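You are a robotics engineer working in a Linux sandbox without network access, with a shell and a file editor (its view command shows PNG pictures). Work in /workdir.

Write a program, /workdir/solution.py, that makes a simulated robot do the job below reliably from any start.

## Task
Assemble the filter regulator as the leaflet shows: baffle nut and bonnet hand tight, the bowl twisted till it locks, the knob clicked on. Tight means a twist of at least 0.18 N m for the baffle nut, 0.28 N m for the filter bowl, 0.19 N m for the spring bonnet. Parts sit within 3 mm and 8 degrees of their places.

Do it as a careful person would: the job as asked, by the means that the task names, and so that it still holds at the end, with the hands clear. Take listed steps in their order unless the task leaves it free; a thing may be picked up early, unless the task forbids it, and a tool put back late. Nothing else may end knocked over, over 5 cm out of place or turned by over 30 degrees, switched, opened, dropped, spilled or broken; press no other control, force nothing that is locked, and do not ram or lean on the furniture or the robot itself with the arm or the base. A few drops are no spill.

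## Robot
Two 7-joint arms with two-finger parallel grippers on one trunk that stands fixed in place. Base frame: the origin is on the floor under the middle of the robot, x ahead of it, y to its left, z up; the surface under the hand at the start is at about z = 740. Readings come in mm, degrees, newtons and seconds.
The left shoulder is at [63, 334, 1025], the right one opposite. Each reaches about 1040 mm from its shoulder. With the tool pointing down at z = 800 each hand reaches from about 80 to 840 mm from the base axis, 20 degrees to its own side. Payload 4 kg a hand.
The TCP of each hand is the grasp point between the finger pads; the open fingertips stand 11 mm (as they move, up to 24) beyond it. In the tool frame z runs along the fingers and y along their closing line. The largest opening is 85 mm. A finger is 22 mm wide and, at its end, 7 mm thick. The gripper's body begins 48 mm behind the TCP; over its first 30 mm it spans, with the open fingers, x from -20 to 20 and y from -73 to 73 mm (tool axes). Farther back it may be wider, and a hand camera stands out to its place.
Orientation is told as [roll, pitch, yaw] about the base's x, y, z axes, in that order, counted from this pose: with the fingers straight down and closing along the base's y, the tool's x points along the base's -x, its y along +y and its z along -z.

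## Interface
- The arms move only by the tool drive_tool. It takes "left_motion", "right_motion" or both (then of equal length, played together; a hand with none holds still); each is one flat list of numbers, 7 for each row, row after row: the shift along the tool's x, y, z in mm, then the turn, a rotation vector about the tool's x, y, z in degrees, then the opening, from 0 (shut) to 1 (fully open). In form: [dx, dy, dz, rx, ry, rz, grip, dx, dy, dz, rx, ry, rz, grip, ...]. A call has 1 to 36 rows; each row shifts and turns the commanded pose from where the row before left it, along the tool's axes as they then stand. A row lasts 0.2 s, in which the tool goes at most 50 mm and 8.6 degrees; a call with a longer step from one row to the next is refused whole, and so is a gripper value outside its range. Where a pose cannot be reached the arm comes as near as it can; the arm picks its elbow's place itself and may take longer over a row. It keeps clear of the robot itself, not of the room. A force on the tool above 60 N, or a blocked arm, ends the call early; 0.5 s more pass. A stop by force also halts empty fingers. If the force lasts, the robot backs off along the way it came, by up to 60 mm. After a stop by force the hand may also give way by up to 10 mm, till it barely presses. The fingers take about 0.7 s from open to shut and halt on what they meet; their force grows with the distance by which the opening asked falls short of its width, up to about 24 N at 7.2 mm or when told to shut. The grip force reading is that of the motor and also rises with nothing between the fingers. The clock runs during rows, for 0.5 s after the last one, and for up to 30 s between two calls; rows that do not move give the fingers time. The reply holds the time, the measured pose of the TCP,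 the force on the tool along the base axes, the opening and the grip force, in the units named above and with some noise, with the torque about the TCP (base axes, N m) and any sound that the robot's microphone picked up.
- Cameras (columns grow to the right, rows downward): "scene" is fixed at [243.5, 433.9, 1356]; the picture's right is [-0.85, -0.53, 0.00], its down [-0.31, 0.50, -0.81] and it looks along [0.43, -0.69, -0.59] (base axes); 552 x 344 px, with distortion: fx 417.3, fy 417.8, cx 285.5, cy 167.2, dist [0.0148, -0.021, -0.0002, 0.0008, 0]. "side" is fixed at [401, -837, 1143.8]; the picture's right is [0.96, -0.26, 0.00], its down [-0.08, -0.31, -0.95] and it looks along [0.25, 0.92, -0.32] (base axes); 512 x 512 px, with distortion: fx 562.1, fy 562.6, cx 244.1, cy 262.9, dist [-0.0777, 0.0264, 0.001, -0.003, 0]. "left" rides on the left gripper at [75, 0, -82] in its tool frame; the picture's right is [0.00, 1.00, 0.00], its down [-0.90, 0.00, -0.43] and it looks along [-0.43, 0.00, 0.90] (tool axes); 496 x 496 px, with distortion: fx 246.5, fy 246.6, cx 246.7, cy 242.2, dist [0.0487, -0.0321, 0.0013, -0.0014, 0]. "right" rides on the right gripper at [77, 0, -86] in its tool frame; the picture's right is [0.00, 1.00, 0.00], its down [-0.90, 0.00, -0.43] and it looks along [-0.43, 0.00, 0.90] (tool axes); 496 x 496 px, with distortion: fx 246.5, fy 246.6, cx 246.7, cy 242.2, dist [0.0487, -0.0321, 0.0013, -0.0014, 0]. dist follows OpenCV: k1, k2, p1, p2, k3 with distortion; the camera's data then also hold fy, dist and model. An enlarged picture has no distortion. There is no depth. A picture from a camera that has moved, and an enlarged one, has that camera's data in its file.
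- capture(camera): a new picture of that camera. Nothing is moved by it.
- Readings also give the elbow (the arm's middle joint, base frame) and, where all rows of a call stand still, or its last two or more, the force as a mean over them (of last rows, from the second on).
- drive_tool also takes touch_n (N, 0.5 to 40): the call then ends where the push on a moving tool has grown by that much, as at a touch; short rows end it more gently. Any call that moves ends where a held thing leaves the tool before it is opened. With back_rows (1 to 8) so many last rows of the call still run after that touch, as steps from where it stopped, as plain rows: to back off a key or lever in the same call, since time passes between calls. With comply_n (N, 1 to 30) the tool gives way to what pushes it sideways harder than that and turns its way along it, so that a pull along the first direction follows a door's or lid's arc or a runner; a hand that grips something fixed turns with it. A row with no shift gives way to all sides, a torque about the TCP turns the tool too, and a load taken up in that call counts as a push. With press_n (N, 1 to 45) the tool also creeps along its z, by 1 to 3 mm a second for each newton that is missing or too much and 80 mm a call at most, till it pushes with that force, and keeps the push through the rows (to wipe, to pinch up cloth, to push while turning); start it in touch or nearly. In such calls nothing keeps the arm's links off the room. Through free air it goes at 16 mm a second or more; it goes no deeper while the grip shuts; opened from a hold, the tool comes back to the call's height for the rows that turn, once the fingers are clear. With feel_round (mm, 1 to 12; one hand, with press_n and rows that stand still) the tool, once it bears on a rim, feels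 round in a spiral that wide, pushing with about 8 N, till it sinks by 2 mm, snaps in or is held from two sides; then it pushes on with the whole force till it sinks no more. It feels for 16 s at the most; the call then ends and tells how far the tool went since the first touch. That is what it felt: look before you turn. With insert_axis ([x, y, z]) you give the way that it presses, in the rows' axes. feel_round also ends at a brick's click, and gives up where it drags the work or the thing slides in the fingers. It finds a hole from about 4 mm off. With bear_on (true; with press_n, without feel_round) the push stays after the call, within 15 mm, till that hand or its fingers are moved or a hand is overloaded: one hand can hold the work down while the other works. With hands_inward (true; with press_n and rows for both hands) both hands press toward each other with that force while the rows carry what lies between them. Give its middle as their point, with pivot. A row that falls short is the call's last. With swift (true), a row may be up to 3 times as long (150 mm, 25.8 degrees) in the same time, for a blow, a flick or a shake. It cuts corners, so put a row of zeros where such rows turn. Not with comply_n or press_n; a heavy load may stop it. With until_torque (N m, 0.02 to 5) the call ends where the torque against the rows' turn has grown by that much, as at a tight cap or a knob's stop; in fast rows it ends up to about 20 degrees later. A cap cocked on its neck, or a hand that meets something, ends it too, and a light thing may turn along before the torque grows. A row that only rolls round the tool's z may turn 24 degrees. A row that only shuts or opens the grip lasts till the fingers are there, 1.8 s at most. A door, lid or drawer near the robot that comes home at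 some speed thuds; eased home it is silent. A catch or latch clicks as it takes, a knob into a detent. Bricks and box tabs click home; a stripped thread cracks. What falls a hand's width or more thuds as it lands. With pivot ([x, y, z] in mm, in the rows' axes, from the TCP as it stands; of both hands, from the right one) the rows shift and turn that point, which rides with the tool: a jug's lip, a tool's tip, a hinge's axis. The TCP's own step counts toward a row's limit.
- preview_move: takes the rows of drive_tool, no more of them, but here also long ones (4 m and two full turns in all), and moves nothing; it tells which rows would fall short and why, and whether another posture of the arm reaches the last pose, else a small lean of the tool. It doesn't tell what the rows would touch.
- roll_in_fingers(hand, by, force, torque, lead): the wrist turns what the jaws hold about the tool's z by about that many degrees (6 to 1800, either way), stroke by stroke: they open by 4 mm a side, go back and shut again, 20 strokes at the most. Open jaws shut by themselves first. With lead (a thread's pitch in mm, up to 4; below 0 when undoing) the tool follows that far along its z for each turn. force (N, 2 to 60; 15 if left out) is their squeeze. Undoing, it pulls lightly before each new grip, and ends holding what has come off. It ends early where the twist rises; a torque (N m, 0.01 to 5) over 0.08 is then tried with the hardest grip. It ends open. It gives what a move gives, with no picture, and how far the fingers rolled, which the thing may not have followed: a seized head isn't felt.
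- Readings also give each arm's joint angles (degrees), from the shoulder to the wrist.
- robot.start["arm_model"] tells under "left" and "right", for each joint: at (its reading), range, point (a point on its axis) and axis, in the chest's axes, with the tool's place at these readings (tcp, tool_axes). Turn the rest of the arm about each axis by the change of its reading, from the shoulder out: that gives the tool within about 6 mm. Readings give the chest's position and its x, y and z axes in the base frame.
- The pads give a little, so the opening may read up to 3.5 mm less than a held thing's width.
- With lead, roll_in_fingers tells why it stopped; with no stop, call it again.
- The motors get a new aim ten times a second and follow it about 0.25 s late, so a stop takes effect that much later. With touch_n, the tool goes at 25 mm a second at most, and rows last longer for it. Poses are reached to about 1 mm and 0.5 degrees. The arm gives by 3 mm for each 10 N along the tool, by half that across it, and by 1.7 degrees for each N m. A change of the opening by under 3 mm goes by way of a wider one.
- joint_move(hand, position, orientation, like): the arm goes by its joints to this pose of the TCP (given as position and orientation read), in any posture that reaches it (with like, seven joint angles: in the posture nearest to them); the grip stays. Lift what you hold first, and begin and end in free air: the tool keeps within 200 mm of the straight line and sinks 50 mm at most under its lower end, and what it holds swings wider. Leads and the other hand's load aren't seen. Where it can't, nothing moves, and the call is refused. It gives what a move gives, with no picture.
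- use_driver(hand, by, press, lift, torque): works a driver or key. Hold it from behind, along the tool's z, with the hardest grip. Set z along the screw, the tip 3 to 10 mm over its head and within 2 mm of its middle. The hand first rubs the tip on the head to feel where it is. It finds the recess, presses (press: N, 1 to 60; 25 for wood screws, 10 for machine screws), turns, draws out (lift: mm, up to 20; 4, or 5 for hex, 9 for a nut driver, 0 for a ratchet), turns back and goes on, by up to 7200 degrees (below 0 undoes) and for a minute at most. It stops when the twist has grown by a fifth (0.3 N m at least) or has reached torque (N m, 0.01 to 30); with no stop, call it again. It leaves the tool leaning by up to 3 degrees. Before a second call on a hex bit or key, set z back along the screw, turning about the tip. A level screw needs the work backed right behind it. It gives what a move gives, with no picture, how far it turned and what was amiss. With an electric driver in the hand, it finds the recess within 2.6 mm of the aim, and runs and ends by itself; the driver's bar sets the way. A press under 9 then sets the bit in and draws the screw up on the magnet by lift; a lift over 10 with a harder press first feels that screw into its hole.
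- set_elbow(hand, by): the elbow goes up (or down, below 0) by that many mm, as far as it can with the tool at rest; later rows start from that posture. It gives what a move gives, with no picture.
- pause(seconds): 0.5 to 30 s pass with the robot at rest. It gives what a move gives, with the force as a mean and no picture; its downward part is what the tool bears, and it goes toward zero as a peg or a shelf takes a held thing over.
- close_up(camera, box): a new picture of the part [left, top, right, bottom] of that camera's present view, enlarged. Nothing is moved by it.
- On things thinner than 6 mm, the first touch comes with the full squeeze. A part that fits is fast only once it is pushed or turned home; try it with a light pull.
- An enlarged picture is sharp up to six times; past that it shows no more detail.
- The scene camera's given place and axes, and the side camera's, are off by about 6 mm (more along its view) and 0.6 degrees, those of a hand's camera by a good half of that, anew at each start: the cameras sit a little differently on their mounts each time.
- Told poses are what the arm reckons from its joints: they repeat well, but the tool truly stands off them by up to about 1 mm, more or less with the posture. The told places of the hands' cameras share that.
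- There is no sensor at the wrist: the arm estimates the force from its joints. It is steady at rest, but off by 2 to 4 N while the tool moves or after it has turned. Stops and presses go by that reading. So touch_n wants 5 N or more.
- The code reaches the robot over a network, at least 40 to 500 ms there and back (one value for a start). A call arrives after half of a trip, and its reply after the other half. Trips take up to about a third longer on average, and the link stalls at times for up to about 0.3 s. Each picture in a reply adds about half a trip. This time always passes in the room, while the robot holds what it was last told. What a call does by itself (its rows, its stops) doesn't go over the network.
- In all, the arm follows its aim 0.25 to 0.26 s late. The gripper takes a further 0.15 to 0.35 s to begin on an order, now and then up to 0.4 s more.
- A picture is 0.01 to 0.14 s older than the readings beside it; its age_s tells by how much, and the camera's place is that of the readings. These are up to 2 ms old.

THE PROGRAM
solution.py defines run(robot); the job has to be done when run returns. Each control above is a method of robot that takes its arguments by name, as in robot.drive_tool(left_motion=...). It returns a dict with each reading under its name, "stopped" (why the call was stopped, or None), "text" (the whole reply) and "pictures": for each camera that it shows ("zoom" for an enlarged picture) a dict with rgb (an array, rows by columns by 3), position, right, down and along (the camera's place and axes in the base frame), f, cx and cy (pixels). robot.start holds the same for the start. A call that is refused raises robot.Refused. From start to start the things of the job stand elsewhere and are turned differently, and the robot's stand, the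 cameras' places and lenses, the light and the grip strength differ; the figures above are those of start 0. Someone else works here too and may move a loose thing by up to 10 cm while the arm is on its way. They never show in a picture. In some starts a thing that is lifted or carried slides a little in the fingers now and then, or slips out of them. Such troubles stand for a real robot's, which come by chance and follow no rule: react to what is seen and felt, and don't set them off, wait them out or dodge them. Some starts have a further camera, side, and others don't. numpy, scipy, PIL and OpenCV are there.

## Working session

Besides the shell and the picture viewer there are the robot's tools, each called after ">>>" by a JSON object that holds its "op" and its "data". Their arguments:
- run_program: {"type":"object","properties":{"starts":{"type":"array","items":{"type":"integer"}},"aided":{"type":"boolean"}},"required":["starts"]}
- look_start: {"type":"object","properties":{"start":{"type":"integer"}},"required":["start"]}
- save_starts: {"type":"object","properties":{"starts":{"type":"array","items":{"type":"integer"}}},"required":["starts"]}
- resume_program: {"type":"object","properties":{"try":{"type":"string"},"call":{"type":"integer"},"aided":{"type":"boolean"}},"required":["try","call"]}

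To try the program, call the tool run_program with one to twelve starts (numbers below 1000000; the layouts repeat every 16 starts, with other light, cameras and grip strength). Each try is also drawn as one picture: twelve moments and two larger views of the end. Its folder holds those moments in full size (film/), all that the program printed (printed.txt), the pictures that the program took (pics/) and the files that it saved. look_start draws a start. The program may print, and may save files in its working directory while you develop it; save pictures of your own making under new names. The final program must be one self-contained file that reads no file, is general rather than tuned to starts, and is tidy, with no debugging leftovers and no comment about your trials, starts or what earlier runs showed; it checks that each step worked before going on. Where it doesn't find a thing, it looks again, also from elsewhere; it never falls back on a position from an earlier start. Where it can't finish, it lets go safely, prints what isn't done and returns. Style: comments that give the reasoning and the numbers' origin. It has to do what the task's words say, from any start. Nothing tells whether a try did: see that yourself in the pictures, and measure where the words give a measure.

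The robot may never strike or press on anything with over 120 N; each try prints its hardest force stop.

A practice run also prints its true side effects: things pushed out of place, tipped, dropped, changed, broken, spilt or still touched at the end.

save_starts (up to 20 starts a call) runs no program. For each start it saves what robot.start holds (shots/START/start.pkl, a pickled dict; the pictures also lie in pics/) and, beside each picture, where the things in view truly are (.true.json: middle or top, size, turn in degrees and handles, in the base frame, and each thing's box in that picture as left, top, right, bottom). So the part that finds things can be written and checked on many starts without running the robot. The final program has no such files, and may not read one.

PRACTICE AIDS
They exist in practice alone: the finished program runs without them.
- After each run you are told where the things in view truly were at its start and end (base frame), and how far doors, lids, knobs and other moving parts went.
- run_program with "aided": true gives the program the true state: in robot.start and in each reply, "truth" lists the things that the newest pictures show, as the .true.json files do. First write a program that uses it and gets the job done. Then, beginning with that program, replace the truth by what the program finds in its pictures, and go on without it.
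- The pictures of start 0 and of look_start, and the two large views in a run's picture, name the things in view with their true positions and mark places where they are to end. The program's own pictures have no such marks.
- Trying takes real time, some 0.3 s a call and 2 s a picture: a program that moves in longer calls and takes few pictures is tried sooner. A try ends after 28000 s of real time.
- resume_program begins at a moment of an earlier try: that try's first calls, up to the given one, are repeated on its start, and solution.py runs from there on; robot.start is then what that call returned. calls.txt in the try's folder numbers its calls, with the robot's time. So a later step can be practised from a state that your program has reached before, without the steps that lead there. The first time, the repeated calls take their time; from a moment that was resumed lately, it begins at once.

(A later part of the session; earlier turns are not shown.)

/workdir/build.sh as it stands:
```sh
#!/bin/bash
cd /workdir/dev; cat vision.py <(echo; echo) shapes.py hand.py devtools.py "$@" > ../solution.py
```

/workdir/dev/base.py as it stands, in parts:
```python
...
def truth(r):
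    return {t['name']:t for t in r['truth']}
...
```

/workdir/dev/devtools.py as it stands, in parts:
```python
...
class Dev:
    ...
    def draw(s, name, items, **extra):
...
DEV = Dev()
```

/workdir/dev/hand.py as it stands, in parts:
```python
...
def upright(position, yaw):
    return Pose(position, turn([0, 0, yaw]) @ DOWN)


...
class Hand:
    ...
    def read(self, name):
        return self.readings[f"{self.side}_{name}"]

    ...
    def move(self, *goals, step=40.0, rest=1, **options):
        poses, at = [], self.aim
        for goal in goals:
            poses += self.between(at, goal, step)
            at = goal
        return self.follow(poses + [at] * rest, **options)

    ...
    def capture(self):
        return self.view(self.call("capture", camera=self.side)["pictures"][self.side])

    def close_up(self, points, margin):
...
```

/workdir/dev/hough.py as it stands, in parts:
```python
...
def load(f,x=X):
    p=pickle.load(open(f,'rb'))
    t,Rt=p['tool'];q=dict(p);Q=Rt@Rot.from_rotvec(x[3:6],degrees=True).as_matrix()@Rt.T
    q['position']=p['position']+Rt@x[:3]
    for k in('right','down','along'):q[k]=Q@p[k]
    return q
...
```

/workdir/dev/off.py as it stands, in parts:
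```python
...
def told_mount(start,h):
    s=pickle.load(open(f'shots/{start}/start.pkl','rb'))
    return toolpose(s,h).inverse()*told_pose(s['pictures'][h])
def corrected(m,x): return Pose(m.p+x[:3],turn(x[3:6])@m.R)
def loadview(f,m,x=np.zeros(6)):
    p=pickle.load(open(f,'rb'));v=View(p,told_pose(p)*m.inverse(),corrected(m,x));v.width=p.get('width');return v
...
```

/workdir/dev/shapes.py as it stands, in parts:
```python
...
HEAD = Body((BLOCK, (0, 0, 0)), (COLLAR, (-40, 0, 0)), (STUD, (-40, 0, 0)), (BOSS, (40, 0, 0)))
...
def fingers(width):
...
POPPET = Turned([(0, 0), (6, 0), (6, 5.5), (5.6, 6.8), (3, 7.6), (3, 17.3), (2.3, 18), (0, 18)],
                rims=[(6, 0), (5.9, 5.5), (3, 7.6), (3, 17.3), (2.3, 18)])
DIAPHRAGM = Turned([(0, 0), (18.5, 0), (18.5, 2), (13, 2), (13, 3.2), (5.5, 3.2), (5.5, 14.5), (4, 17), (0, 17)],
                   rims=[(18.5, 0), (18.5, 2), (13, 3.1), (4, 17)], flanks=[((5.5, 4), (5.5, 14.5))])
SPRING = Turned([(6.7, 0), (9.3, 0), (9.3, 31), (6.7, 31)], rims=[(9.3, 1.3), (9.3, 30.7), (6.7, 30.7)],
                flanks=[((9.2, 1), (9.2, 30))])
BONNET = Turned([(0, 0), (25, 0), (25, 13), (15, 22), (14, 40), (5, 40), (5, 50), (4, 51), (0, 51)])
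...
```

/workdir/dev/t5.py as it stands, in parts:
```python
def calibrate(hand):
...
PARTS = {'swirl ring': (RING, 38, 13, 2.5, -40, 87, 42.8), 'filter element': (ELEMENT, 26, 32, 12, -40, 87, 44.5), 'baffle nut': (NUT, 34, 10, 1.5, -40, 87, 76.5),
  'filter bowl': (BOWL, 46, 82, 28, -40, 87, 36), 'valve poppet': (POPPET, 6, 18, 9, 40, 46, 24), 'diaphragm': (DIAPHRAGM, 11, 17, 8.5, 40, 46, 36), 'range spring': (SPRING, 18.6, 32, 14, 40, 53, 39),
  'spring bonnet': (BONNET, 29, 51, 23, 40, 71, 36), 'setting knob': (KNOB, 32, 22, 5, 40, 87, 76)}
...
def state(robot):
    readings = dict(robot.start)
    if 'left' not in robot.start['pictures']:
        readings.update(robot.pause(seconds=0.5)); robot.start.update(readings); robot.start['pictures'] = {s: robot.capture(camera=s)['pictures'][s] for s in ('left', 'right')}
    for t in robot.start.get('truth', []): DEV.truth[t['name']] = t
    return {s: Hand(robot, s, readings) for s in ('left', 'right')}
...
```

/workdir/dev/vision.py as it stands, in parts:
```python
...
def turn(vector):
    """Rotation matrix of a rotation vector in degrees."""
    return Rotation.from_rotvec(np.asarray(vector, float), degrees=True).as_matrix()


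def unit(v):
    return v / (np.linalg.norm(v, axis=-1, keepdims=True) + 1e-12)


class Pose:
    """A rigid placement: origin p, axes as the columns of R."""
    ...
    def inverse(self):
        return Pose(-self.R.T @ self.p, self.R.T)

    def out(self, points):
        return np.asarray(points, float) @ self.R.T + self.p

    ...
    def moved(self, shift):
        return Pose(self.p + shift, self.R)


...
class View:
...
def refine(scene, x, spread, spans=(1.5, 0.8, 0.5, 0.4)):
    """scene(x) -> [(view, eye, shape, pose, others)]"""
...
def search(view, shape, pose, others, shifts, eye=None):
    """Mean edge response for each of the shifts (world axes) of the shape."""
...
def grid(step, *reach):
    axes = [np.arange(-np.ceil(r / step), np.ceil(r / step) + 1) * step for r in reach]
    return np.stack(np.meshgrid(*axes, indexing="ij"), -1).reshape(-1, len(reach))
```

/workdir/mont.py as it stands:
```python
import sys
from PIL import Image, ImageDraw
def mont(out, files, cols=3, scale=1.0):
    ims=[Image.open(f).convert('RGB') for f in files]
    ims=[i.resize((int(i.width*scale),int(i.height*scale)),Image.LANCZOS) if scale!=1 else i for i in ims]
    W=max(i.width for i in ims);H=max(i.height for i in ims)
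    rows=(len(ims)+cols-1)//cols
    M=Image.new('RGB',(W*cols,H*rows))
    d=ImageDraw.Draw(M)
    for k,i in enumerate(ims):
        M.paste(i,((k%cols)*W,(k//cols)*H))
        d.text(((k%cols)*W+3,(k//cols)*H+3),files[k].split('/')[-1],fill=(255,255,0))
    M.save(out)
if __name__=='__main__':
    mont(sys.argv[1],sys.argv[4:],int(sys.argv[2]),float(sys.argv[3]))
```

```bash
cd /workdir && ls runs/006_start1 | tr '\n' ' '; cat > dev/c1.py <<'EOF'
exec(open('dev/off.py').read())
np.set_printoptions(precision=2,suppress=True,linewidth=150)
for st in (1,5):
  T=pickle.load(open(f'runs/006_start{st}/truth.pkl','rb'))['regulator head']
  for h in ('right','left'):
    m=told_mount(st,h); d=f'runs/006_start{st}/{h}_'
    V=[loadview(d+f'head{k}.pkl',m) for k in range(6)]; Fv=[loadview(d+f'fing_{s}.pkl',m) for s in (-1,1)]; full=loadview(d+'full.pkl',m)
    F=fingers(85.1)
    shifts=(grid(0.7,5,5,12)*[1,1,1.5])@full.eye.R.T
    x=np.r_[-full.tool.R.T@shifts[search(full,F,full.tool,[],shifts).argmax()],0,0,0]
    x,q=refine(lambda x:[(v,v.tool*corrected(m,x),F,v.tool,[]) for v in Fv],x,[3,3,3,.01,.01,.3],spans=(1,.6,.4,.3))
    print(st,h,'fingers only',x,round(q,2),T['centre'],T['yaw'])
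    hp=lambda y:Pose([T['centre'][0]+y[0],T['centre'][1]+y[1],740+y[2]],turn([0,0,T['yaw']+y[3]]))
    for v in V:
        e=v.tool*corrected(m,x); sh=grid(.5,5,5,0); s=sh[search(v,HEAD,hp([0]*4),[],sh,e).argmax()]
        y,q=refine(lambda y:[(v,e,HEAD,hp(y),[(F,v.tool)])],[*s,0],[3,3,3,2],spans=(1,.6,.4,.3)); print('   single',v.tool.p,y,round(q,2))
    for name,idx in (('all',range(6)),('y0',(0,1)),('y90',(2,5)),('y175',(3,4))):
        sc=lambda z:[(V[i],V[i].tool*corrected(m,z[:6]),HEAD,hp(z[6:10]),[(F,V[i].tool)]) for i in idx]+[(v,v.tool*corrected(m,z[:6]),F,v.tool*Pose(z[10:13]),[]) for v in Fv]
        z,q=refine(sc,np.r_[x,np.zeros(7)],[3,3,3,.5,.5,.5,3,3,3,2]+([2,2,.01] if name=='all' else [.01]*3),spans=(2.5,1.5,1,.6,.4,.3)); print('  ',name,z[:6],z[6:10],z[10:],round(q,2))
EOF
time python3 dev/c1.py
```

```text
calls.txt film film.png left_fing_-1.pkl left_fing_-1.png left_fing_1.pkl left_fing_1.png left_full.pkl left_full.png left_head0.pkl left_head0.png left_head1.pkl left_head1.png left_head2.pkl left_head2.png left_head3.pkl left_head3.png left_head4.pkl left_head4.png left_head5.pkl left_head5.png pics printed.txt right_fing_-1.pkl right_fing_-1.png right_fing_1.pkl right_fing_1.png right_full.pkl right_full.png right_head0.pkl right_head0.png right_head1.pkl right_head1.png right_head2.pkl right_head2.png right_head3.pkl right_head3.png right_head4.pkl right_head4.png right_head5.pkl right_head5.png solution.py truth.pkl 1 right fingers only [-0.32 -0.54 -4.59  0.01 -0.01 -0.26] 0.96 [657.0, 36.0, 783.0] -21.0
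   single [626.29  35.3  979.89] [-1.45  0.06 -0.55  0.22] 0.74
   single [627.11  35.59 869.41] [-0.49  0.02 -0.65  0.18] 0.71
   single [627.56  37.44 869.34] [ 0.45  2.49 -0.13  0.28] 0.7
   single [628.34  36.8  870.44] [3.04 1.45 0.26 0.15] 0.76
   single [627.55  37.89 979.54] [3.98 1.23 0.03 0.2 ] 0.79
   single [626.29  37.37 979.34] [ 0.35  3.53 -0.15  0.28] 0.71
   all [ 0.63 -0.46 -4.03  0.03 -0.45 -0.31] [-0.24  0.1   0.    0.33] [0.33 0.13 0.  ] 0.43
   y0 [ 0.29 -0.57 -4.04  0.04 -0.45 -0.3 ] [ 0.08 -0.04 -0.01  0.33] [-0.  0. -0.] 0.78
   y90 [-0.08 -0.7  -4.31 -0.04 -0.17 -0.31] [ 0.07 -0.56 -1.28  0.85] [ 0. -0. -0.] 0.36
   y175 [-0.29 -0.26 -4.61  0.12 -0.02 -0.19] [0.15 0.4  0.97 0.01] [-0.  0.  0.] 0.34
1 left fingers only [ 0.98 -0.25 -2.09  0.02  0.   -0.15] 0.98 [657.0, 36.0, 783.0] -21.0
   single [626.51  36.18 979.55] [ 1.62 -0.85  1.01  0.48] 0.65
   single [627.51  35.8  869.55] [ 1.1  -1.38  0.75  0.48] 0.65
   single [626.9   34.32 869.69] [ 0.61 -1.84  0.99  0.4 ] 0.58
   single [626.64  35.63 869.43] [ 0.7  -1.71  1.14  0.41] 0.59
   single [626.63  35.51 869.44] [ 0.69 -1.78  1.1   0.41] 0.56
   single [626.64  35.51 869.45] [ 0.7  -1.79  1.08  0.41] 0.58
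   all [ 0.14  0.58 -2.38  0.19  0.27  0.03] [ 0.09 -0.42 -1.19  0.35] [-0.47  0.27 -0.  ] 0.32
   y0 [ 0.8   0.29 -2.22  0.18  0.13  0.02] [ 0.43 -0.45 -2.1   0.33] [ 0. -0. -0.] 0.42
   y90 [ 0.8   0.41 -2.22  0.22  0.13  0.06] [-0.31 -0.55 -1.11  0.3 ] [ 0. -0. -0.] 0.41
   y175 [ 0.82  0.41 -2.2   0.22  0.12  0.06] [-0.29 -0.42 -0.97  0.33] [ 0. -0. -0.] 0.41
5 right fingers only [ 0.85 -0.41  0.52  0.01  0.01  0.31] 0.97 [657.0, 9.0, 783.0] -87.0
   single [627.6    8.31 979.8 ] [ 0.02 -0.35  1.42  0.02] 0.75
   single [626.97   8.42 870.08] [-0.6  -0.23  1.32 -0.03] 0.69
   single [628.05   9.56 869.52] [ 0.55 -0.69  1.32  0.05] 0.67
   single [627.72   7.63 869.41] [ 0.22 -1.89  1.02 -0.05] 0.69
   single [626.76   7.72 979.98] [-0.07 -2.43  0.78 -0.05] 0.7
   single [629.     8.28 980.33] [ 1.05 -1.32  1.34  0.02] 0.71
   all [-0.63 -0.78  0.19 -0.02  0.33  0.32] [-0.04 -0.54  0.92 -0.06] [-1.06 -0.34  0.  ] 0.41
   y0 [ 0.43 -0.4   0.18 -0.01  0.34  0.33] [-1.12 -0.23  0.92 -0.05] [-0.  0.  0.] 0.75
   y90 [0.5  0.37 0.24 0.24 0.29 0.57] [ 0.31 -0.4   0.84 -0.25] [ 0.  0. -0.] 0.74
   y175 [ 0.79 -0.1   0.47  0.1   0.06  0.42] [-0.58 -0.1  -0.87 -0.14] [ 0. -0. -0.] 0.42
5 left fingers only [ 0.02 -1.65 -1.14 -0.01  0.    0.02] 0.94 [657.0, 9.0, 783.0] -87.0
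   single [626.04   7.53 980.63] [-0.25 -1.55  0.76 -0.21] 0.74
   single [627.1    8.62 870.12] [-0.45 -0.99  0.27 -0.13] 0.66
   single [627.     9.27 869.86] [-1.46 -0.27  0.61 -0.26] 0.69
   single [626.91   9.21 869.8 ] [-1.48 -0.32  0.63 -0.26] 0.68
   single [626.93   9.31 870.01] [-1.53 -0.26  0.67 -0.28] 0.68
   single [626.93   9.31 870.01] [-1.52 -0.27  0.65 -0.29] 0.68
   all [-0.9  -1.63 -1.31 -0.26  0.2  -0.25] [-0.32  0.25  0.4  -0.09] [-0.63  0.83 -0.  ] 0.72
   y0 [-0.28 -2.58 -1.32 -0.3   0.21 -0.28] [-0.86 -0.44  0.16 -0.03] [-0.  0. -0.] 0.75
   y90 [-0.12 -2.4  -1.19 -0.24  0.09 -0.22] [-1.31  0.12  0.56 -0.09] [-0.  0.  0.] 0.75
   y175 [-0.1  -2.41 -1.18 -0.24  0.07 -0.23] [-1.3   0.07  0.58 -0.09] [-0.  0.  0.] 0.75
real	0m9.704s
user	0m9.486s
sys	0m0.192s
```

```bash
cd /workdir && grep -h "# cal" runs/0{07,08,11,12,13}*/calls.log; cat >> dev/off.py <<'EOF'
def loadd(f):
    p=pickle.load(open(f,'rb')); tool=Pose(*p['tool']); v=View(p,tool,tool.inverse()*Pose(*p['eye'])); v.poses=[Pose(*q) for q in p['poses']]; v.extra=p; return v
np.set_printoptions(precision=2,suppress=True,linewidth=150)
EOF
cat > dev/c2.py <<'EOF'
exec(open('dev/off.py').read())
for k,shape in ((1,POPPET),(4,DIAPHRAGM),(7,SPRING),(10,BONNET),(3,HEAD),(6,HEAD),(9,HEAD)):
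    v=loadd(f'runs/012_start2/d{k:03d}.pkl'); P=v.poses[0]; ray=unit(P.out([0,0,30])-v.eye.p)
    for d in (-4,-2,0,2,4):
        y,q=refine(lambda y:[(v,v.eye,shape,P.moved(y),[])],ray*d,[5,5,5],spans=(.8,.5,.4,.3,.3)); print(k,d,P.p+y,round(q,2),end=' | ')
    print()
EOF
python3 dev/c2.py; r=runs/012_start2; ls $r/pics | head -30
```

```text
   # cal [2.82, -2.02, -1.96, -0.01, 0.01, 0.2] 0.92
   # cal [2.82, -2.02, -1.96, -0.01, 0.01, 0.2] 0.92
   # cal [2.66, -2.44, -2.06, -0.0, 0.01, 0.17] 0.91
   # cal [1.96, -2.14, -2.15, -0.0, 0.01, -0.02] 0.98
   # cal [7.08, -0.35, -7.5, 0.02, -0.0, -0.2] 0.96
   # cal [1.59, -1.91, -1.97, -0.0, 0.01, 0.02] 0.97
1 -4 [755.56 155.09 738.67] 0.67 | 1 -2 [755.57 155.09 738.66] 0.68 | 1 0 [755.58 155.09 738.64] 0.68 | 1 2 [755.58 155.09 738.63] 0.68 | 1 4 [755.58 155.09 738.64] 0.68 | 
4 -4 [ 750.06 -150.87  741.43] 0.45 | 4 -2 [ 751.76 -150.91  739.47] 0.81 | 4 0 [ 751.76 -150.91  739.47] 0.81 | 4 2 [ 751.76 -150.91  739.46] 0.81 | 4 4 [ 754.1  -150.86  736.25] 0.56 | 
7 -4 [ 698.17 -132.91  740.8 ] 0.69 | 7 -2 [ 698.59 -132.9   739.88] 0.66 | 7 0 [ 698.61 -132.9   739.85] 0.66 | 7 2 [ 698.62 -132.9   739.83] 0.66 | 7 4 [ 698.63 -132.9   739.8 ] 0.65 | 
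10 -4 [ 627.78 -194.95  740.49] 0.6 | 10 -2 [ 627.78 -194.95  740.49] 0.6 | 10 0 [ 627.78 -194.95  740.49] 0.6 | 10 2 [ 627.81 -194.96  740.41] 0.61 | 10 4 [ 627.99 -195.02  740.03] 0.62 | 
3 -4 [582.55 -16.94 742.54] 0.29 | 3 -2 [583.2  -16.02 739.85] 0.6 | 3 0 [583.2  -16.02 739.85] 0.6 | 3 2 [583.2  -16.02 739.85] 0.6 | 3 4 [584.68 -15.6  737.03] 0.39 | 
6 -4 [577.81 -16.65 744.95] 0.26 | 6 -2 [580.16 -15.98 739.37] 0.62 | 6 0 [580.16 -15.98 739.37] 0.62 | 6 2 [580.16 -15.98 739.37] 0.61 | 6 4 [582.18 -15.47 735.44] 0.35 | 
9 -4 [577.38 -16.57 745.31] 0.27 | 9 -2 [579.8  -15.87 739.39] 0.61 | 9 0 [579.8  -15.87 739.39] 0.61 | 9 2 [579.8  -15.87 739.39] 0.61 | 9 4 [581.85 -15.35 735.29] 0.41 | 
155_left.json
155_left.png
156_right.json
156_right.png
160_left.json
160_left.png
162_zoom.json
162_zoom.png
163_zoom.json
163_zoom.png
168_right.json
168_right.png
169_zoom.json
169_zoom.png
170_zoom.json
170_zoom.png
172_zoom.json
172_zoom.png
178_zoom.json
178_zoom.png
182_zoom.json
182_zoom.png
185_zoom.json
185_zoom.png
186_zoom.json
186_zoom.png
190_zoom.json
190_zoom.png
195_zoom.json
195_zoom.png
```

```bash
cd /workdir && python3 mont.py pics/m1.png 5 0.66 $(for i in 0 1 2 3 4 5 6 7 8 9; do echo shots/$i/pics/000_left.png shots/$i/pics/000_right.png; done); python3 - <<'EOF'
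import json,glob,numpy as np
job='regulator head,swirl ring,filter element,valve poppet,diaphragm,range spring,baffle nut,filter bowl,spring bonnet,setting knob'.split(',')
for s in range(16):
    T={}
    for f in glob.glob(f'shots/{s}/pics/*.true.json'):
        d=json.load(open(f))
        for t in (d if isinstance(d,list) else d.get('things',d)): T[(t['name'],)+tuple(t['centre'])]=t
    J=[t for t in T.values() if t['name'] in job]; O=[t for t in T.values() if t['name'] not in job and 'leaflet' not in t['name']]
    d=sorted((round(np.hypot(*(np.array(a['centre'])-b['centre'])[:2])),a['name'],b['name'],b['size'][2]) for a in J for b in O)[:2]
    P=[t for t in J if 'head' not in t['name']]
    e=sorted((round(np.hypot(*(np.array(a['centre'])-b['centre'])[:2])-a['size'][0]/2-b['size'][0]/2),a['name'],b['name']) for i,a in enumerate(P) for b in P[:i])[0]
    print(s,len(J),d,e)
EOF
```

```text
0 10 [(143, 'baffle nut', 'cylinder cap', 8.0), (145, 'filter bowl', 'coil spring', 14.0)] (36, 'setting knob', 'diaphragm')
1 10 [(88, 'filter element', 'cylinder cap', 8.0), (96, 'filter bowl', 'cylinder cap', 8.0)] (23, 'range spring', 'valve poppet')
2 10 [(252, 'spring bonnet', 'switching valve', 66.0), (266, 'spring bonnet', 'switching valve', 66.0)] (27, 'range spring', 'diaphragm')
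3 10 [(121, 'filter bowl', 'coil spring', 14.0), (234, 'diaphragm', 'coil spring', 14.0)] (48, 'valve poppet', 'filter element')
4 10 [(128, 'filter bowl', 'cylinder cap', 8.0), (142, 'filter bowl', 'cylinder cap', 8.0)] (26, 'baffle nut', 'range spring')
5 10 [(105, 'baffle nut', 'cylinder cap', 8.0), (112, 'filter element', 'cylinder cap', 8.0)] (33, 'setting knob', 'diaphragm')
6 10 [(111, 'filter bowl', 'cylinder cap', 8.0), (129, 'filter bowl', 'coil spring', 14.0)] (43, 'range spring', 'diaphragm')
7 10 [(112, 'diaphragm', 'cylinder cap', 8.0), (134, 'filter element', 'cylinder cap', 8.0)] (25, 'setting knob', 'swirl ring')
8 10 [(81, 'filter bowl', 'cylinder cap', 8.0), (90, 'baffle nut', 'cylinder cap', 8.0)] (26, 'baffle nut', 'swirl ring')
9 10 [(111, 'valve poppet', 'cylinder cap', 8.0), (142, 'valve poppet', 'cylinder cap', 8.0)] (41, 'baffle nut', 'diaphragm')
10 10 [(82, 'swirl ring', 'cylinder cap', 8.0), (95, 'swirl ring', 'cylinder cap', 8.0)] (34, 'spring bonnet', 'range spring')
11 10 [(106, 'baffle nut', 'cylinder cap', 8.0), (124, 'filter element', 'coil spring', 14.0)] (35, 'setting knob', 'valve poppet')
12 10 [(78, 'baffle nut', 'cylinder cap', 8.0), (102, 'filter element', 'cylinder cap', 8.0)] (29, 'baffle nut', 'filter element')
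13 10 [(76, 'filter element', 'cylinder cap', 8.0), (123, 'valve poppet', 'coil spring', 14.0)] (26, 'setting knob', 'range spring')
14 10 [(199, 'filter bowl', 'cylinder cap', 8.0), (240, 'filter bowl', 'coil spring', 14.0)] (23, 'filter bowl', 'filter element')
15 10 [(103, 'filter element', 'cylinder cap', 8.0), (109, 'filter element', 'coil spring', 14.0)] (25, 'diaphragm', 'swirl ring')
```

View /workdir/pics/m1.png

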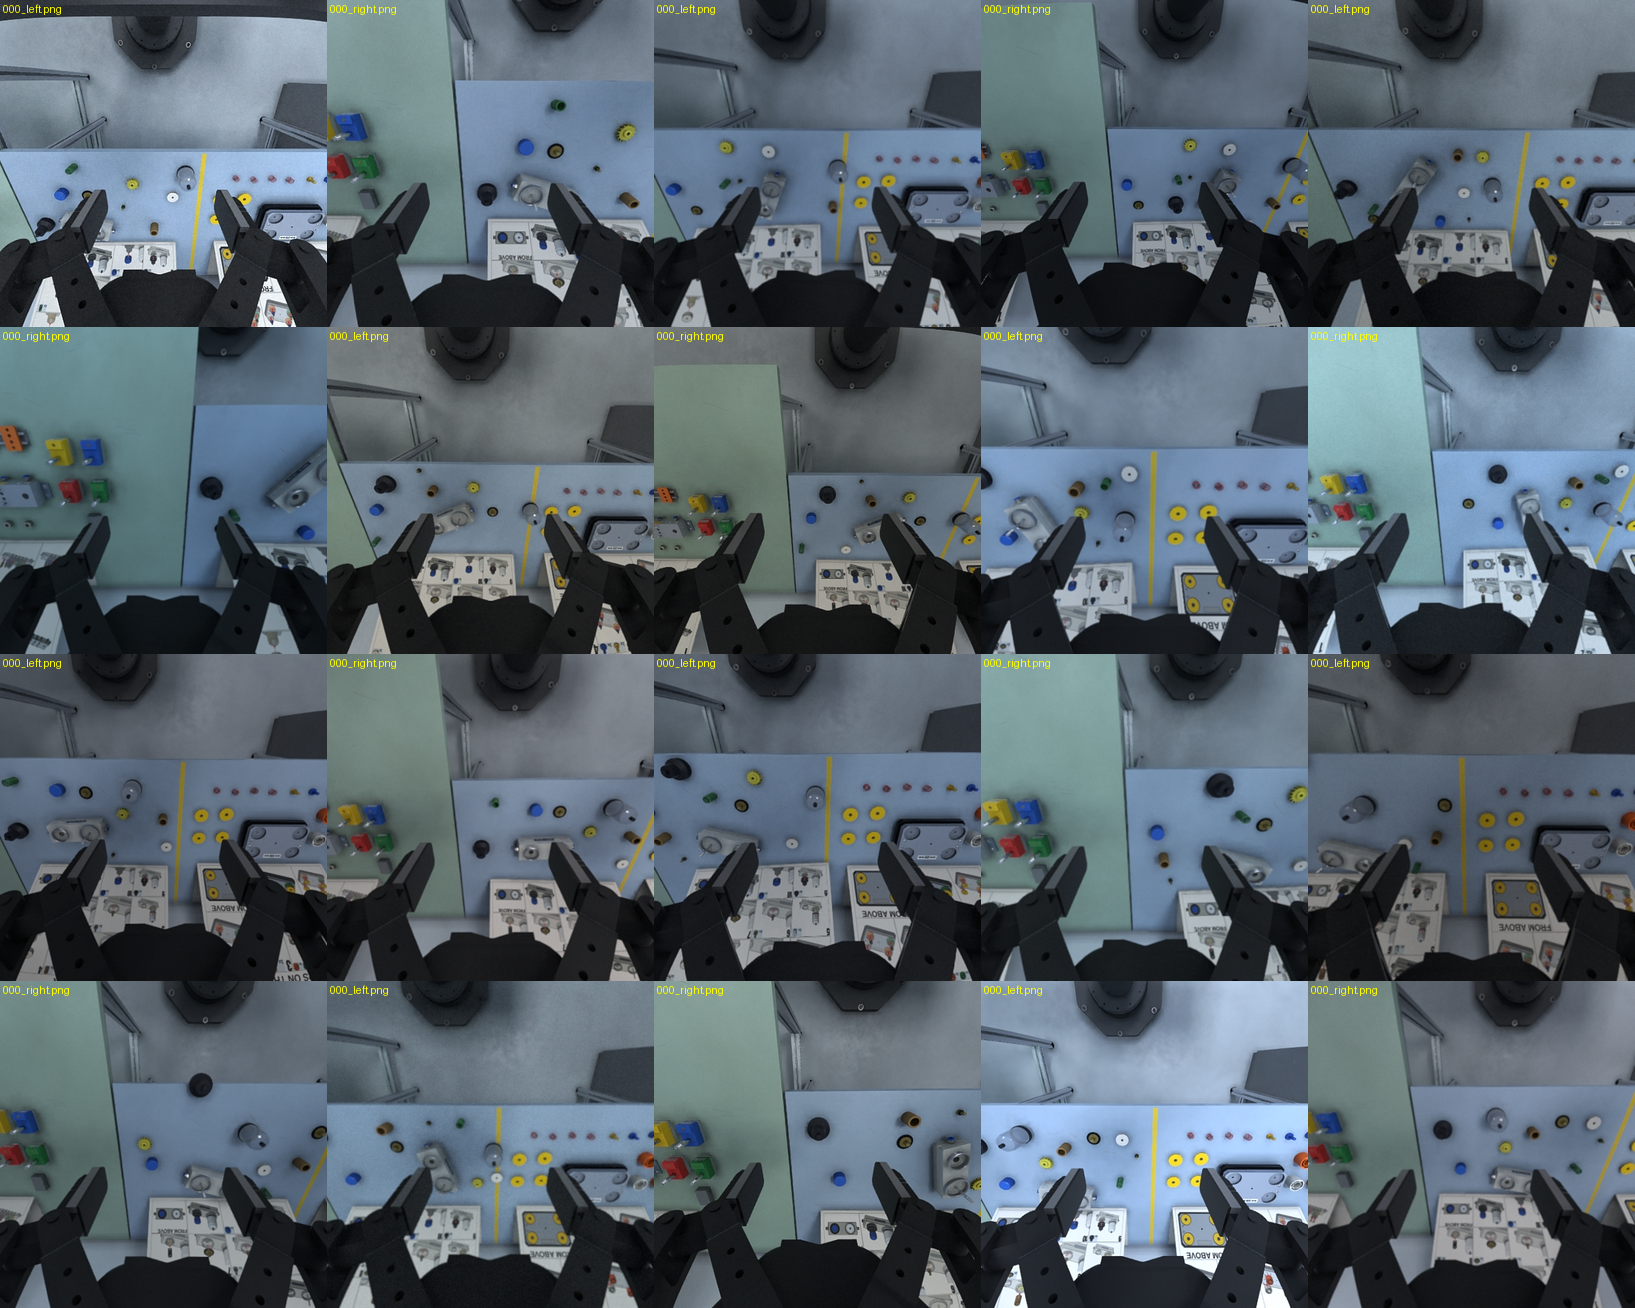

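```bash
cd /workdir && python3 - <<'EOF'
import pickle
for s in range(16):
    d=pickle.load(open(f'shots/{s}/start.pkl','rb')); print(s,d['left_position'],d['left_orientation'],d['right_position'],d['right_orientation'],d['chest position'], [round(v) for v in d['arm_model']['left'][1]['point']] if isinstance(d['arm_model']['left'],list) else '')
print(str(d['arm_model']['left'])[:1500])
EOF
cat > dev/run.py <<'EOF'
def run(robot):
    H = state(robot)
    for h in H.values(): h.move(upright([520, h.sign * 330, 1000], 0))
    for h in H.values():
        h.move(upright([640, h.sign * 170, 1000], 0), rest=2)
    for h in H.values():
        calibrate(h); v = h.capture(); DEV.draw('full', [(v, v.eye, None, None, [])], name_='full', side=h.side)
    pickle.dump(DEV.truth, open('truth.pkl', 'wb'))
    for n, t in DEV.truth.items():
        c = np.array(t['centre']); h = H['left' if c[1] > 0 else 'right']
        if n in PARTS or n in ('regulator head', 'cylinder cap'):
            v = h.close_up(c, 100 if 'head' in n else 60); DEV.draw(n, [(v, v.eye, None, None, [])], name_=n, side=h.side)
EOF
./build.sh t5.py run.py
```

```text
0 [374.0, 42.7, 1048.6] [0.0, 0.0, 0.1] [533.7, -329.6, 998.5] [0.0, -0.1, -0.1] [-0.1, -0.0, 1024.7] 
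1 [424.8, 176.6, 1066.9] [0.0, -0.2, 0.0] [416.2, -195.7, 1087.0] [0.0, 0.0, 0.0] [-0.1, -0.0, 1024.9] 
2 [430.2, 162.0, 1056.0] [0.0, 0.0, 0.0] [547.1, -305.3, 993.6] [0.1, 0.1, 0.0] [0.2, -0.1, 1024.8] 
3 [444.9, 116.8, 1089.3] [0.0, 0.0, 0.1] [410.6, -207.4, 1097.7] [0.0, -0.1, 0.0] [0.1, 0.0, 1024.7] 
4 [510.8, 185.3, 993.4] [0.0, 0.0, 0.0] [484.5, -246.8, 1074.3] [0.1, 0.0, -0.2] [0.1, -0.1, 1024.7] 
5 [481.5, 251.9, 1084.5] [0.0, 0.0, 0.1] [435.4, -146.0, 1065.2] [0.0, 0.0, 0.1] [0.0, 0.1, 1024.9] 
6 [494.0, 226.3, 1063.6] [0.0, 0.0, 0.0] [479.3, -257.1, 994.8] [0.1, 0.0, -0.1] [0.0, 0.1, 1024.7] 
7 [494.4, 226.2, 1032.7] [0.0, 0.0, 0.1] [492.4, -229.5, 1039.1] [0.0, 0.0, 0.1] [-0.2, -0.1, 1024.8] 
8 [491.0, 232.4, 1059.0] [0.0, 0.1, 0.1] [531.4, -228.7, 992.2] [0.0, 0.0, 0.0] [0.1, 0.0, 1024.8] 
9 [442.5, 124.5, 1056.1] [0.0, 0.0, 0.0] [484.1, -247.7, 1065.9] [0.0, -0.1, 0.0] [-0.0, -0.0, 1024.6] 
10 [502.5, 207.2, 1053.5] [0.0, -0.1, 0.0] [481.6, -252.5, 1065.9] [0.0, -0.1, -0.1] [0.1, 0.2, 1024.8] 
11 [463.0, 285.1, 1045.6] [-0.1, -0.1, 0.1] [499.2, -215.8, 1044.6] [0.1, -0.1, 0.0] [0.1, 0.0, 1025.0] 
12 [507.2, 194.8, 1008.5] [0.0, -0.1, 0.0] [431.4, -160.3, 1094.6] [0.0, -0.1, -0.1] [-0.0, 0.0, 1024.8] 
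13 [475.8, 262.9, 1093.5] [0.0, -0.1, 0.1] [502.8, -206.4, 1043.2] [0.0, 0.0, 0.0] [-0.1, 0.0, 1024.6] 
14 [430.9, 161.1, 1060.3] [0.0, 0.0, 0.1] [477.1, -260.3, 1025.9] [0.0, 0.0, 0.0] [-0.0, -0.2, 1024.9] 
15 [531.2, 115.0, 1019.3] [0.0, 0.0, 0.0] [453.9, -299.2, 1080.3] [0.0, 0.0, 0.0] [0.1, 0.0, 1024.7] 
{'at': [5.41, 34.2, -35.32, 70.33, 19.2, 81.15, 141.16], 'range': [[-175.0, 175.0], [-126.0, 126.0], [-175.0, 175.0], [2.0, 145.0], [-175.0, 175.0], [-117.0, 117.0], [-175.0, 175.0]], 'point': [[60.0, 330.0, -128.4], [60.5, 335.3, 0.0], [178.8, 330.6, 174.0], [293.0, 314.5, 350.1], [449.9, 180.5, 320.2], [531.3, 114.7, 303.9], [531.3, 114.5, 136.5]], 'axis': [[0.0, 0.0, -1.0], [0.0942, 0.9956, 0.0], [0.5595, -0.053, 0.8271], [0.5529, 0.7673, -0.3249], [0.7697, -0.6197, -0.1535], [0.6271, 0.7789, 0.0001], [0.0003, -0.0001, -1.0]], 'slides': [False, False, False, False, False, False, False], 'tcp': [531.3, 114.5, -5.6], 'tool_axes': [[-1.0, -0.0001, -0.0003], [-0.0001, 1.0, -0.0001], [0.0003, -0.0001, -1.0]]}
```

>>> {"op": "run_program", "data": {"starts": [0,1,3,5,7,8,10,12], "aided": true}}

```text
start 0: the program ran to its end; ended at 22 s after 23 calls; force stops 0; side effects: none; picture: runs/014_start0/film.png
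truly, at the start (base frame, mm): regulator head middle [708.0, -194.0, 783.0], turned 72.0 degrees; swirl ring middle [558.0, -44.0, 746.0], turned -140.0 degrees; filter element middle [725.0, 16.0, 756.0], turned -125.0 degrees; valve poppet middle [644.0, -79.0, 749.0], turned 94.0 degrees; diaphragm middle [602.0, -181.0, 748.0], turned -178.0 degrees; range spring middle [502.0, -199.0, 756.0], turned -37.0 degrees; baffle nut middle [603.0, 73.0, 745.0], turned -170.0 degrees; filter bowl middle [518.0, 106.0, 781.0], turned -92.0 degrees; spring bonnet middle [713.0, -334.0, 765.0], turned -100.0 degrees; setting knob middle [589.0, -251.0, 751.0], turned 164.0 degrees; switching valve middle [545.0, -598.0, 773.0], turned -90.0 degrees; switching valve middle [633.0, -598.0, 773.0], turned -90.0 degrees; coil spring middle [538.0, 250.0, 747.0], turned 120.0 degrees; switching valve middle [545.0, -662.0, 773.0], turned -90.0 degrees; switching valve middle [633.0, -662.0, 773.0], turned -90.0 degrees; cylinder cap middle [614.0, 216.0, 744.0], turned -55.0 degrees
truly, at the end (base frame, mm): regulator head middle [708.0, -194.0, 783.0], turned 72.0 degrees; swirl ring middle [558.0, -44.0, 746.0], turned -140.0 degrees; filter element middle [725.0, 16.0, 756.0], turned -125.0 degrees; valve poppet middle [644.0, -79.0, 749.0], turned 94.0 degrees; diaphragm middle [602.0, -181.0, 748.0], turned -178.0 degrees; range spring middle [502.0, -199.0, 756.0], turned -37.0 degrees; baffle nut middle [603.0, 73.0, 745.0], turned -170.0 degrees; filter bowl middle [518.0, 106.0, 781.0], turned -92.0 degrees; spring bonnet middle [713.0, -334.0, 765.0], turned -100.0 degrees; setting knob middle [589.0, -251.0, 751.0], turned 164.0 degrees; cylinder cap middle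 [614.0, 216.0, 744.0], turned -55.0 degrees; cylinder cap middle [692.0, 216.0, 744.0], turned 15.0 degrees; cylinder cap middle [610.0, 288.0, 744.0], turned -90.0 degrees; coil spring middle [538.0, 250.0, 747.0], turned 120.0 degrees; cylinder cap middle [688.0, 288.0, 744.0], turned -20.0 degrees; coil spring middle [542.0, 300.0, 747.0], turned 50.0 degrees

start 1: the program ran to its end; ended at 10 s after 23 calls; force stops 0; side effects: none; picture: runs/014_start1/film.png
truly, at the start (base frame, mm): regulator head middle [657.0, 36.0, 783.0], turned -21.0 degrees; swirl ring middle [504.0, -64.0, 746.0], turned 33.0 degrees; filter element middle [701.0, 228.0, 756.0], turned -69.0 degrees; valve poppet middle [611.0, -50.0, 749.0], turned 146.0 degrees; diaphragm middle [725.0, -212.0, 748.0], turned 7.0 degrees; range spring middle [614.0, -88.0, 756.0], turned -46.0 degrees; baffle nut middle [516.0, 47.0, 745.0], turned -130.0 degrees; filter bowl middle [562.0, 235.0, 781.0], turned 126.0 degrees; spring bonnet middle [712.0, -86.0, 765.0], turned 149.0 degrees; setting knob middle [636.0, -247.0, 751.0], turned 136.0 degrees; coil spring middle [538.0, 350.0, 747.0], turned 120.0 degrees; cylinder cap middle [614.0, 316.0, 744.0], turned -55.0 degrees; coil spring middle [542.0, 400.0, 747.0], turned 50.0 degrees; cylinder cap middle [610.0, 388.0, 744.0], turned -90.0 degrees; coil spring middle [538.0, 450.0, 747.0], turned -20.0 degrees; cylinder cap middle [692.0, 316.0, 744.0], turned 15.0 degrees
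truly, at the end (base frame, mm): regulator head middle [657.0, 36.0, 783.0], turned -21.0 degrees; swirl ring middle [504.0, -64.0, 746.0], turned 33.0 degrees; filter element middle [701.0, 228.0, 756.0], turned -69.0 degrees; valve poppet middle [611.0, -50.0, 749.0], turned 146.0 degrees; diaphragm middle [725.0, -212.0, 748.0], turned 7.0 degrees; range spring middle [614.0, -88.0, 756.0], turned -46.0 degrees; baffle nut middle [516.0, 47.0, 745.0], turned -130.0 degrees; filter bowl middle [562.0, 235.0, 781.0], turned 126.0 degrees; spring bonnet middle [712.0, -86.0, 765.0], turned 149.0 degrees; setting knob middle [636.0, -247.0, 751.0], turned 136.0 degrees; cylinder cap middle [614.0, 316.0, 744.0], turned -55.0 degrees; cylinder cap middle [692.0, 316.0, 744.0], turned 15.0 degrees; coil spring middle [538.0, 350.0, 747.0], turned 120.0 degrees; cylinder cap middle [610.0, 388.0, 744.0], turned -90.0 degrees; regulator leaflet middle [890.0, -18.0, 873.0], turned -88.0 degrees; cylinder cap middle [688.0, 388.0, 744.0], turned -20.0 degrees

start 3: the program ran to its end; ended at 11 s after 23 calls; force stops 0; side effects: none; picture: runs/014_start3/film.png
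truly, at the start (base frame, mm): regulator head middle [687.0, -7.0, 783.0], turned -64.0 degrees; swirl ring middle [579.0, 71.0, 746.0], turned 40.0 degrees; filter element middle [586.0, -47.0, 756.0], turned 31.0 degrees; valve poppet middle [527.0, -79.0, 749.0], turned -175.0 degrees; diaphragm middle [668.0, 130.0, 748.0], turned 103.0 degrees; range spring middle [779.0, -262.0, 756.0], turned 159.0 degrees; baffle nut middle [792.0, -104.0, 745.0], turned -121.0 degrees; filter bowl middle [650.0, 246.0, 781.0], turned 172.0 degrees; spring bonnet middle [568.0, -178.0, 765.0], turned -63.0 degrees; setting knob middle [654.0, -228.0, 751.0], turned -111.0 degrees; coil spring middle [588.0, 350.0, 747.0], turned 120.0 degrees
truly, at the end (base frame, mm): regulator head middle [687.0, -7.0, 783.0], turned -64.0 degrees; swirl ring middle [579.0, 71.0, 746.0], turned 40.0 degrees; filter element middle [586.0, -47.0, 756.0], turned 31.0 degrees; valve poppet middle [527.0, -79.0, 749.0], turned -175.0 degrees; diaphragm middle [668.0, 130.0, 748.0], turned 103.0 degrees; range spring middle [779.0, -262.0, 756.0], turned 159.0 degrees; baffle nut middle [792.0, -104.0, 745.0], turned -121.0 degrees; filter bowl middle [650.0, 246.0, 781.0], turned 172.0 degrees; spring bonnet middle [568.0, -178.0, 765.0], turned -63.0 degrees; setting knob middle [654.0, -228.0, 751.0], turned -111.0 degrees; cylinder cap middle [664.0, 316.0, 744.0], turned -55.0 degrees; cylinder cap middle [742.0, 316.0, 744.0], turned 15.0 degrees; coil spring middle [588.0, 350.0, 747.0], turned 120.0 degrees; cylinder cap middle [660.0, 388.0, 744.0], turned -90.0 degrees; coil spring middle [592.0, 400.0, 747.0], turned 50.0 degrees; cylinder cap middle [738.0, 388.0, 744.0],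 turned -20.0 degrees

start 5: the program ran to its end; ended at 19 s after 23 calls; force stops 0; side effects: none; picture: runs/014_start5/film.png
truly, at the start (base frame, mm): regulator head middle [657.0, 9.0, 783.0], turned -87.0 degrees; swirl ring middle [609.0, 138.0, 746.0], turned 47.0 degrees; filter element middle [622.0, 254.0, 756.0], turned -154.0 degrees; valve poppet middle [759.0, 92.0, 749.0], turned 70.0 degrees; diaphragm middle [547.0, 43.0, 748.0], turned -104.0 degrees; range spring middle [514.0, -133.0, 756.0], turned -36.0 degrees; baffle nut middle [725.0, 266.0, 745.0], turned -46.0 degrees; filter bowl middle [531.0, 174.0, 781.0], turned -157.0 degrees; spring bonnet middle [665.0, -174.0, 765.0], turned 7.0 degrees; setting knob middle [538.0, -24.0, 751.0], turned -17.0 degrees; coil spring middle [538.0, 400.0, 747.0], turned 120.0 degrees; cylinder cap middle [614.0, 366.0, 744.0], turned -55.0 degrees; coil spring middle [542.0, 450.0, 747.0], turned 50.0 degrees; cylinder cap middle [610.0, 438.0, 744.0], turned -90.0 degrees; cylinder cap middle [692.0, 366.0, 744.0], turned 15.0 degrees; coil spring middle [538.0, 500.0, 747.0], turned -20.0 degrees
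truly, at the end (base frame, mm): regulator head middle [657.0, 9.0, 783.0], turned -87.0 degrees; swirl ring middle [609.0, 138.0, 746.0], turned 47.0 degrees; filter element middle [622.0, 254.0, 756.0], turned -154.0 degrees; valve poppet middle [759.0, 92.0, 749.0], turned 70.0 degrees; diaphragm middle [547.0, 43.0, 748.0], turned -104.0 degrees; range spring middle [514.0, -133.0, 756.0], turned -36.0 degrees; baffle nut middle [725.0, 266.0, 745.0], turned -46.0 degrees; filter bowl middle [531.0, 174.0, 781.0], turned -157.0 degrees; spring bonnet middle [665.0, -174.0, 765.0], turned 7.0 degrees; setting knob middle [538.0, -24.0, 751.0], turned -17.0 degrees; cylinder cap middle [614.0, 366.0, 744.0], turned -55.0 degrees; regulator leaflet middle [896.0, 60.0, 873.0], turned -91.0 degrees; cylinder cap middle [692.0, 366.0, 744.0], turned 15.0 degrees; coil spring middle [538.0, 400.0, 747.0], turned 120.0 degrees; switching valve middle [633.0, -448.0, 773.0], turned -90.0 degrees; cylinder cap middle [610.0, 438.0, 744.0], turned -90.0 degrees

start 7: the program ran to its end; ended at 15 s after 23 calls; force stops 0; side effects: none; picture: runs/014_start7/film.png
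truly, at the start (base frame, mm): regulator head middle [722.0, -90.0, 783.0], turned 73.0 degrees; swirl ring middle [609.0, -279.0, 746.0], turned 86.0 degrees; filter element middle [661.0, 136.0, 756.0], turned 122.0 degrees; valve poppet middle [754.0, 30.0, 749.0], turned -88.0 degrees; diaphragm middle [575.0, 161.0, 748.0], turned -11.0 degrees; range spring middle [763.0, 72.0, 756.0], turned -36.0 degrees; baffle nut middle [687.0, 50.0, 745.0], turned -144.0 degrees; filter bowl middle [572.0, -23.0, 781.0], turned -46.0 degrees; spring bonnet middle [463.0, -149.0, 765.0], turned -61.0 degrees; setting knob middle [666.0, -260.0, 751.0], turned 29.0 degrees; coil spring middle [538.0, 300.0, 747.0], turned 120.0 degrees; cylinder cap middle [614.0, 266.0, 744.0], turned -55.0 degrees; coil spring middle [542.0, 350.0, 747.0], turned 50.0 degrees; cylinder cap middle [610.0, 338.0, 744.0], turned -90.0 degrees; coil spring middle [538.0, 400.0, 747.0], turned -20.0 degrees; cylinder cap middle [692.0, 266.0, 744.0], turned 15.0 degrees
truly, at the end (base frame, mm): regulator head middle [722.0, -90.0, 783.0], turned 73.0 degrees; swirl ring middle [609.0, -279.0, 746.0], turned 86.0 degrees; filter element middle [661.0, 136.0, 756.0], turned 122.0 degrees; valve poppet middle [754.0, 30.0, 749.0], turned -88.0 degrees; diaphragm middle [575.0, 161.0, 748.0], turned -11.0 degrees; range spring middle [763.0, 72.0, 756.0], turned -36.0 degrees; baffle nut middle [687.0, 50.0, 745.0], turned -144.0 degrees; filter bowl middle [572.0, -23.0, 781.0], turned -46.0 degrees; spring bonnet middle [463.0, -149.0, 765.0], turned -61.0 degrees; setting knob middle [666.0, -260.0, 751.0], turned 29.0 degrees; cylinder cap middle [614.0, 266.0, 744.0], turned -55.0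 degrees; cylinder cap middle [692.0, 266.0, 744.0], turned 15.0 degrees; coil spring middle [538.0, 300.0, 747.0], turned 120.0 degrees; cylinder cap middle [610.0, 338.0, 744.0], turned -90.0 degrees; cylinder cap middle [688.0, 338.0, 744.0], turned -20.0 degrees; regulator leaflet middle [891.0, -60.0, 873.0], turned -90.0 degrees

start 8: the program ran to its end; ended at 11 s after 23 calls; force stops 0; side effects: none; picture: runs/014_start8/film.png
truly, at the start (base frame, mm): regulator head middle [691.0, 89.0, 783.0], turned -162.0 degrees; swirl ring middle [749.0, 193.0, 746.0], turned -111.0 degrees; filter element middle [566.0, -34.0, 756.0], turned 8.0 degrees; valve poppet middle [555.0, 74.0, 749.0], turned 64.0 degrees; diaphragm middle [625.0, -25.0, 748.0], turned 177.0 degrees; range spring middle [552.0, 157.0, 756.0], turned -57.0 degrees; baffle nut middle [727.0, 252.0, 745.0], turned 94.0 degrees; filter bowl middle [632.0, 242.0, 781.0], turned -170.0 degrees; spring bonnet middle [589.0, -226.0, 765.0], turned 75.0 degrees; setting knob middle [727.0, -173.0, 751.0], turned 49.0 degrees; coil spring middle [588.0, 350.0, 747.0], turned 120.0 degrees; switching valve middle [595.0, -498.0, 773.0], turned -90.0 degrees; cylinder cap middle [664.0, 316.0, 744.0], turned -55.0 degrees; coil spring middle [592.0, 400.0, 747.0], turned 50.0 degrees; switching valve middle [683.0, -498.0, 773.0], turned -90.0 degrees; cylinder cap middle [660.0, 388.0, 744.0], turned -90.0 degrees
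truly, at the end (base frame, mm): regulator head middle [691.0, 89.0, 783.0], turned -162.0 degrees; swirl ring middle [749.0, 193.0, 746.0], turned -111.0 degrees; filter element middle [566.0, -34.0, 756.0], turned 8.0 degrees; valve poppet middle [555.0, 74.0, 749.0], turned 64.0 degrees; diaphragm middle [625.0, -25.0, 748.0], turned 177.0 degrees; range spring middle [552.0, 157.0, 756.0], turned -57.0 degrees; baffle nut middle [727.0, 252.0, 745.0], turned 94.0 degrees; filter bowl middle [632.0, 242.0, 781.0], turned -170.0 degrees; spring bonnet middle [589.0, -226.0, 765.0], turned 75.0 degrees; setting knob middle [727.0, -173.0, 751.0], turned 49.0 degrees; cylinder cap middle [664.0, 316.0, 744.0], turned -55.0 degrees; cylinder cap middle [742.0, 316.0, 744.0], turned 15.0 degrees; coil spring middle [588.0, 350.0, 747.0], turned 120.0 degrees; cylinder cap middle [660.0, 388.0, 744.0], turned -90.0 degrees; coil spring middle [592.0, 400.0, 747.0], turned 50.0 degrees; cylinder cap middle [738.0, 388.0, 744.0], turned -20.0 degrees

start 10: the program ran to its end; ended at 16 s after 23 calls; force stops 0; side effects: none; picture: runs/014_start10/film.png
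truly, at the start (base frame, mm): regulator head middle [729.0, 34.0, 783.0], turned -79.0 degrees; swirl ring middle [638.0, 288.0, 746.0], turned -13.0 degrees; filter element middle [572.0, 100.0, 756.0], turned -159.0 degrees; valve poppet middle [629.0, 131.0, 749.0], turned 124.0 degrees; diaphragm middle [615.0, -48.0, 748.0], turned -52.0 degrees; range spring middle [675.0, -211.0, 756.0], turned 24.0 degrees; baffle nut middle [511.0, 71.0, 745.0], turned 134.0 degrees; filter bowl middle [710.0, 231.0, 781.0], turned -75.0 degrees; spring bonnet middle [695.0, -145.0, 765.0], turned -90.0 degrees; setting knob middle [544.0, -75.0, 751.0], turned 63.0 degrees; coil spring middle [538.0, 400.0, 747.0], turned 120.0 degrees; cylinder cap middle [614.0, 366.0, 744.0], turned -55.0 degrees; switching valve middle [545.0, -448.0, 773.0], turned -90.0 degrees; coil spring middle [542.0, 450.0, 747.0], turned 50.0 degrees; cylinder cap middle [692.0, 366.0, 744.0], turned 15.0 degrees; switching valve middle [633.0, -448.0, 773.0], turned -90.0 degrees
truly, at the end (base frame, mm): regulator head middle [729.0, 34.0, 783.0], turned -79.0 degrees; swirl ring middle [638.0, 288.0, 746.0], turned -13.0 degrees; filter element middle [572.0, 100.0, 756.0], turned -159.0 degrees; valve poppet middle [629.0, 131.0, 749.0], turned 124.0 degrees; diaphragm middle [615.0, -48.0, 748.0], turned -52.0 degrees; range spring middle [675.0, -211.0, 756.0], turned 24.0 degrees; baffle nut middle [511.0, 71.0, 745.0], turned 134.0 degrees; filter bowl middle [710.0, 231.0, 781.0], turned -75.0 degrees; spring bonnet middle [695.0, -145.0, 765.0], turned -90.0 degrees; setting knob middle [544.0, -75.0, 751.0], turned 63.0 degrees; cylinder cap middle [614.0, 366.0, 744.0],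 turned -55.0 degrees; cylinder cap middle [692.0, 366.0, 744.0], turned 15.0 degrees; regulator leaflet middle [894.0, 40.0, 873.0], turned -92.0 degrees; coil spring middle [538.0, 400.0, 747.0], turned 120.0 degrees; switching valve middle [633.0, -448.0, 773.0], turned -90.0 degrees; cylinder cap middle [610.0, 438.0, 744.0], turned -90.0 degrees

start 12: the program ran to its end; ended at 17 s after 23 calls; force stops 0; side effects: none; picture: runs/014_start12/film.png
truly, at the start (base frame, mm): regulator head middle [709.0, -74.0, 783.0], turned 5.0 degrees; swirl ring middle [581.0, 83.0, 746.0], turned 32.0 degrees; filter element middle [679.0, 165.0, 756.0], turned -172.0 degrees; valve poppet middle [654.0, 70.0, 749.0], turned -30.0 degrees; diaphragm middle [799.0, -163.0, 748.0], turned -94.0 degrees; range spring middle [632.0, -276.0, 756.0], turned -168.0 degrees; baffle nut middle [734.0, 188.0, 745.0], turned -145.0 degrees; filter bowl middle [546.0, -135.0, 781.0], turned 70.0 degrees; spring bonnet middle [693.0, -172.0, 765.0], turned -25.0 degrees; setting knob middle [737.0, 104.0, 751.0], turned -69.0 degrees; coil spring middle [588.0, 300.0, 747.0], turned 120.0 degrees; cylinder cap middle [664.0, 266.0, 744.0], turned -55.0 degrees; coil spring middle [592.0, 350.0, 747.0], turned 50.0 degrees; cylinder cap middle [660.0, 338.0, 744.0], turned -90.0 degrees; coil spring middle [588.0, 400.0, 747.0], turned -20.0 degrees; cylinder cap middle [742.0, 266.0, 744.0], turned 15.0 degrees
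truly, at the end (base frame, mm): regulator head middle [709.0, -74.0, 783.0], turned 5.0 degrees; swirl ring middle [581.0, 83.0, 746.0], turned 32.0 degrees; filter element middle [679.0, 165.0, 756.0], turned -172.0 degrees; valve poppet middle [654.0, 70.0, 749.0], turned -30.0 degrees; diaphragm middle [799.0, -163.0, 748.0], turned -94.0 degrees; range spring middle [632.0, -276.0, 756.0], turned -168.0 degrees; baffle nut middle [734.0, 188.0, 745.0], turned -145.0 degrees; filter bowl middle [546.0, -135.0, 781.0], turned 70.0 degrees; spring bonnet middle [693.0, -172.0, 765.0], turned -25.0 degrees; setting knob middle [737.0, 104.0, 751.0], turned -69.0 degrees; cylinder cap middle [664.0, 266.0, 744.0], turned -55.0 degrees; coil spring middle [588.0, 300.0, 747.0], turned 120.0 degrees; cylinder cap middle [742.0, 266.0, 744.0], turned 15.0 degrees; cylinder cap middle [660.0, 338.0, 744.0], turned -90.0 degrees; coil spring middle [592.0, 350.0, 747.0], turned 50.0 degrees; cylinder cap middle [738.0, 338.0, 744.0], turned -20.0 degrees
```

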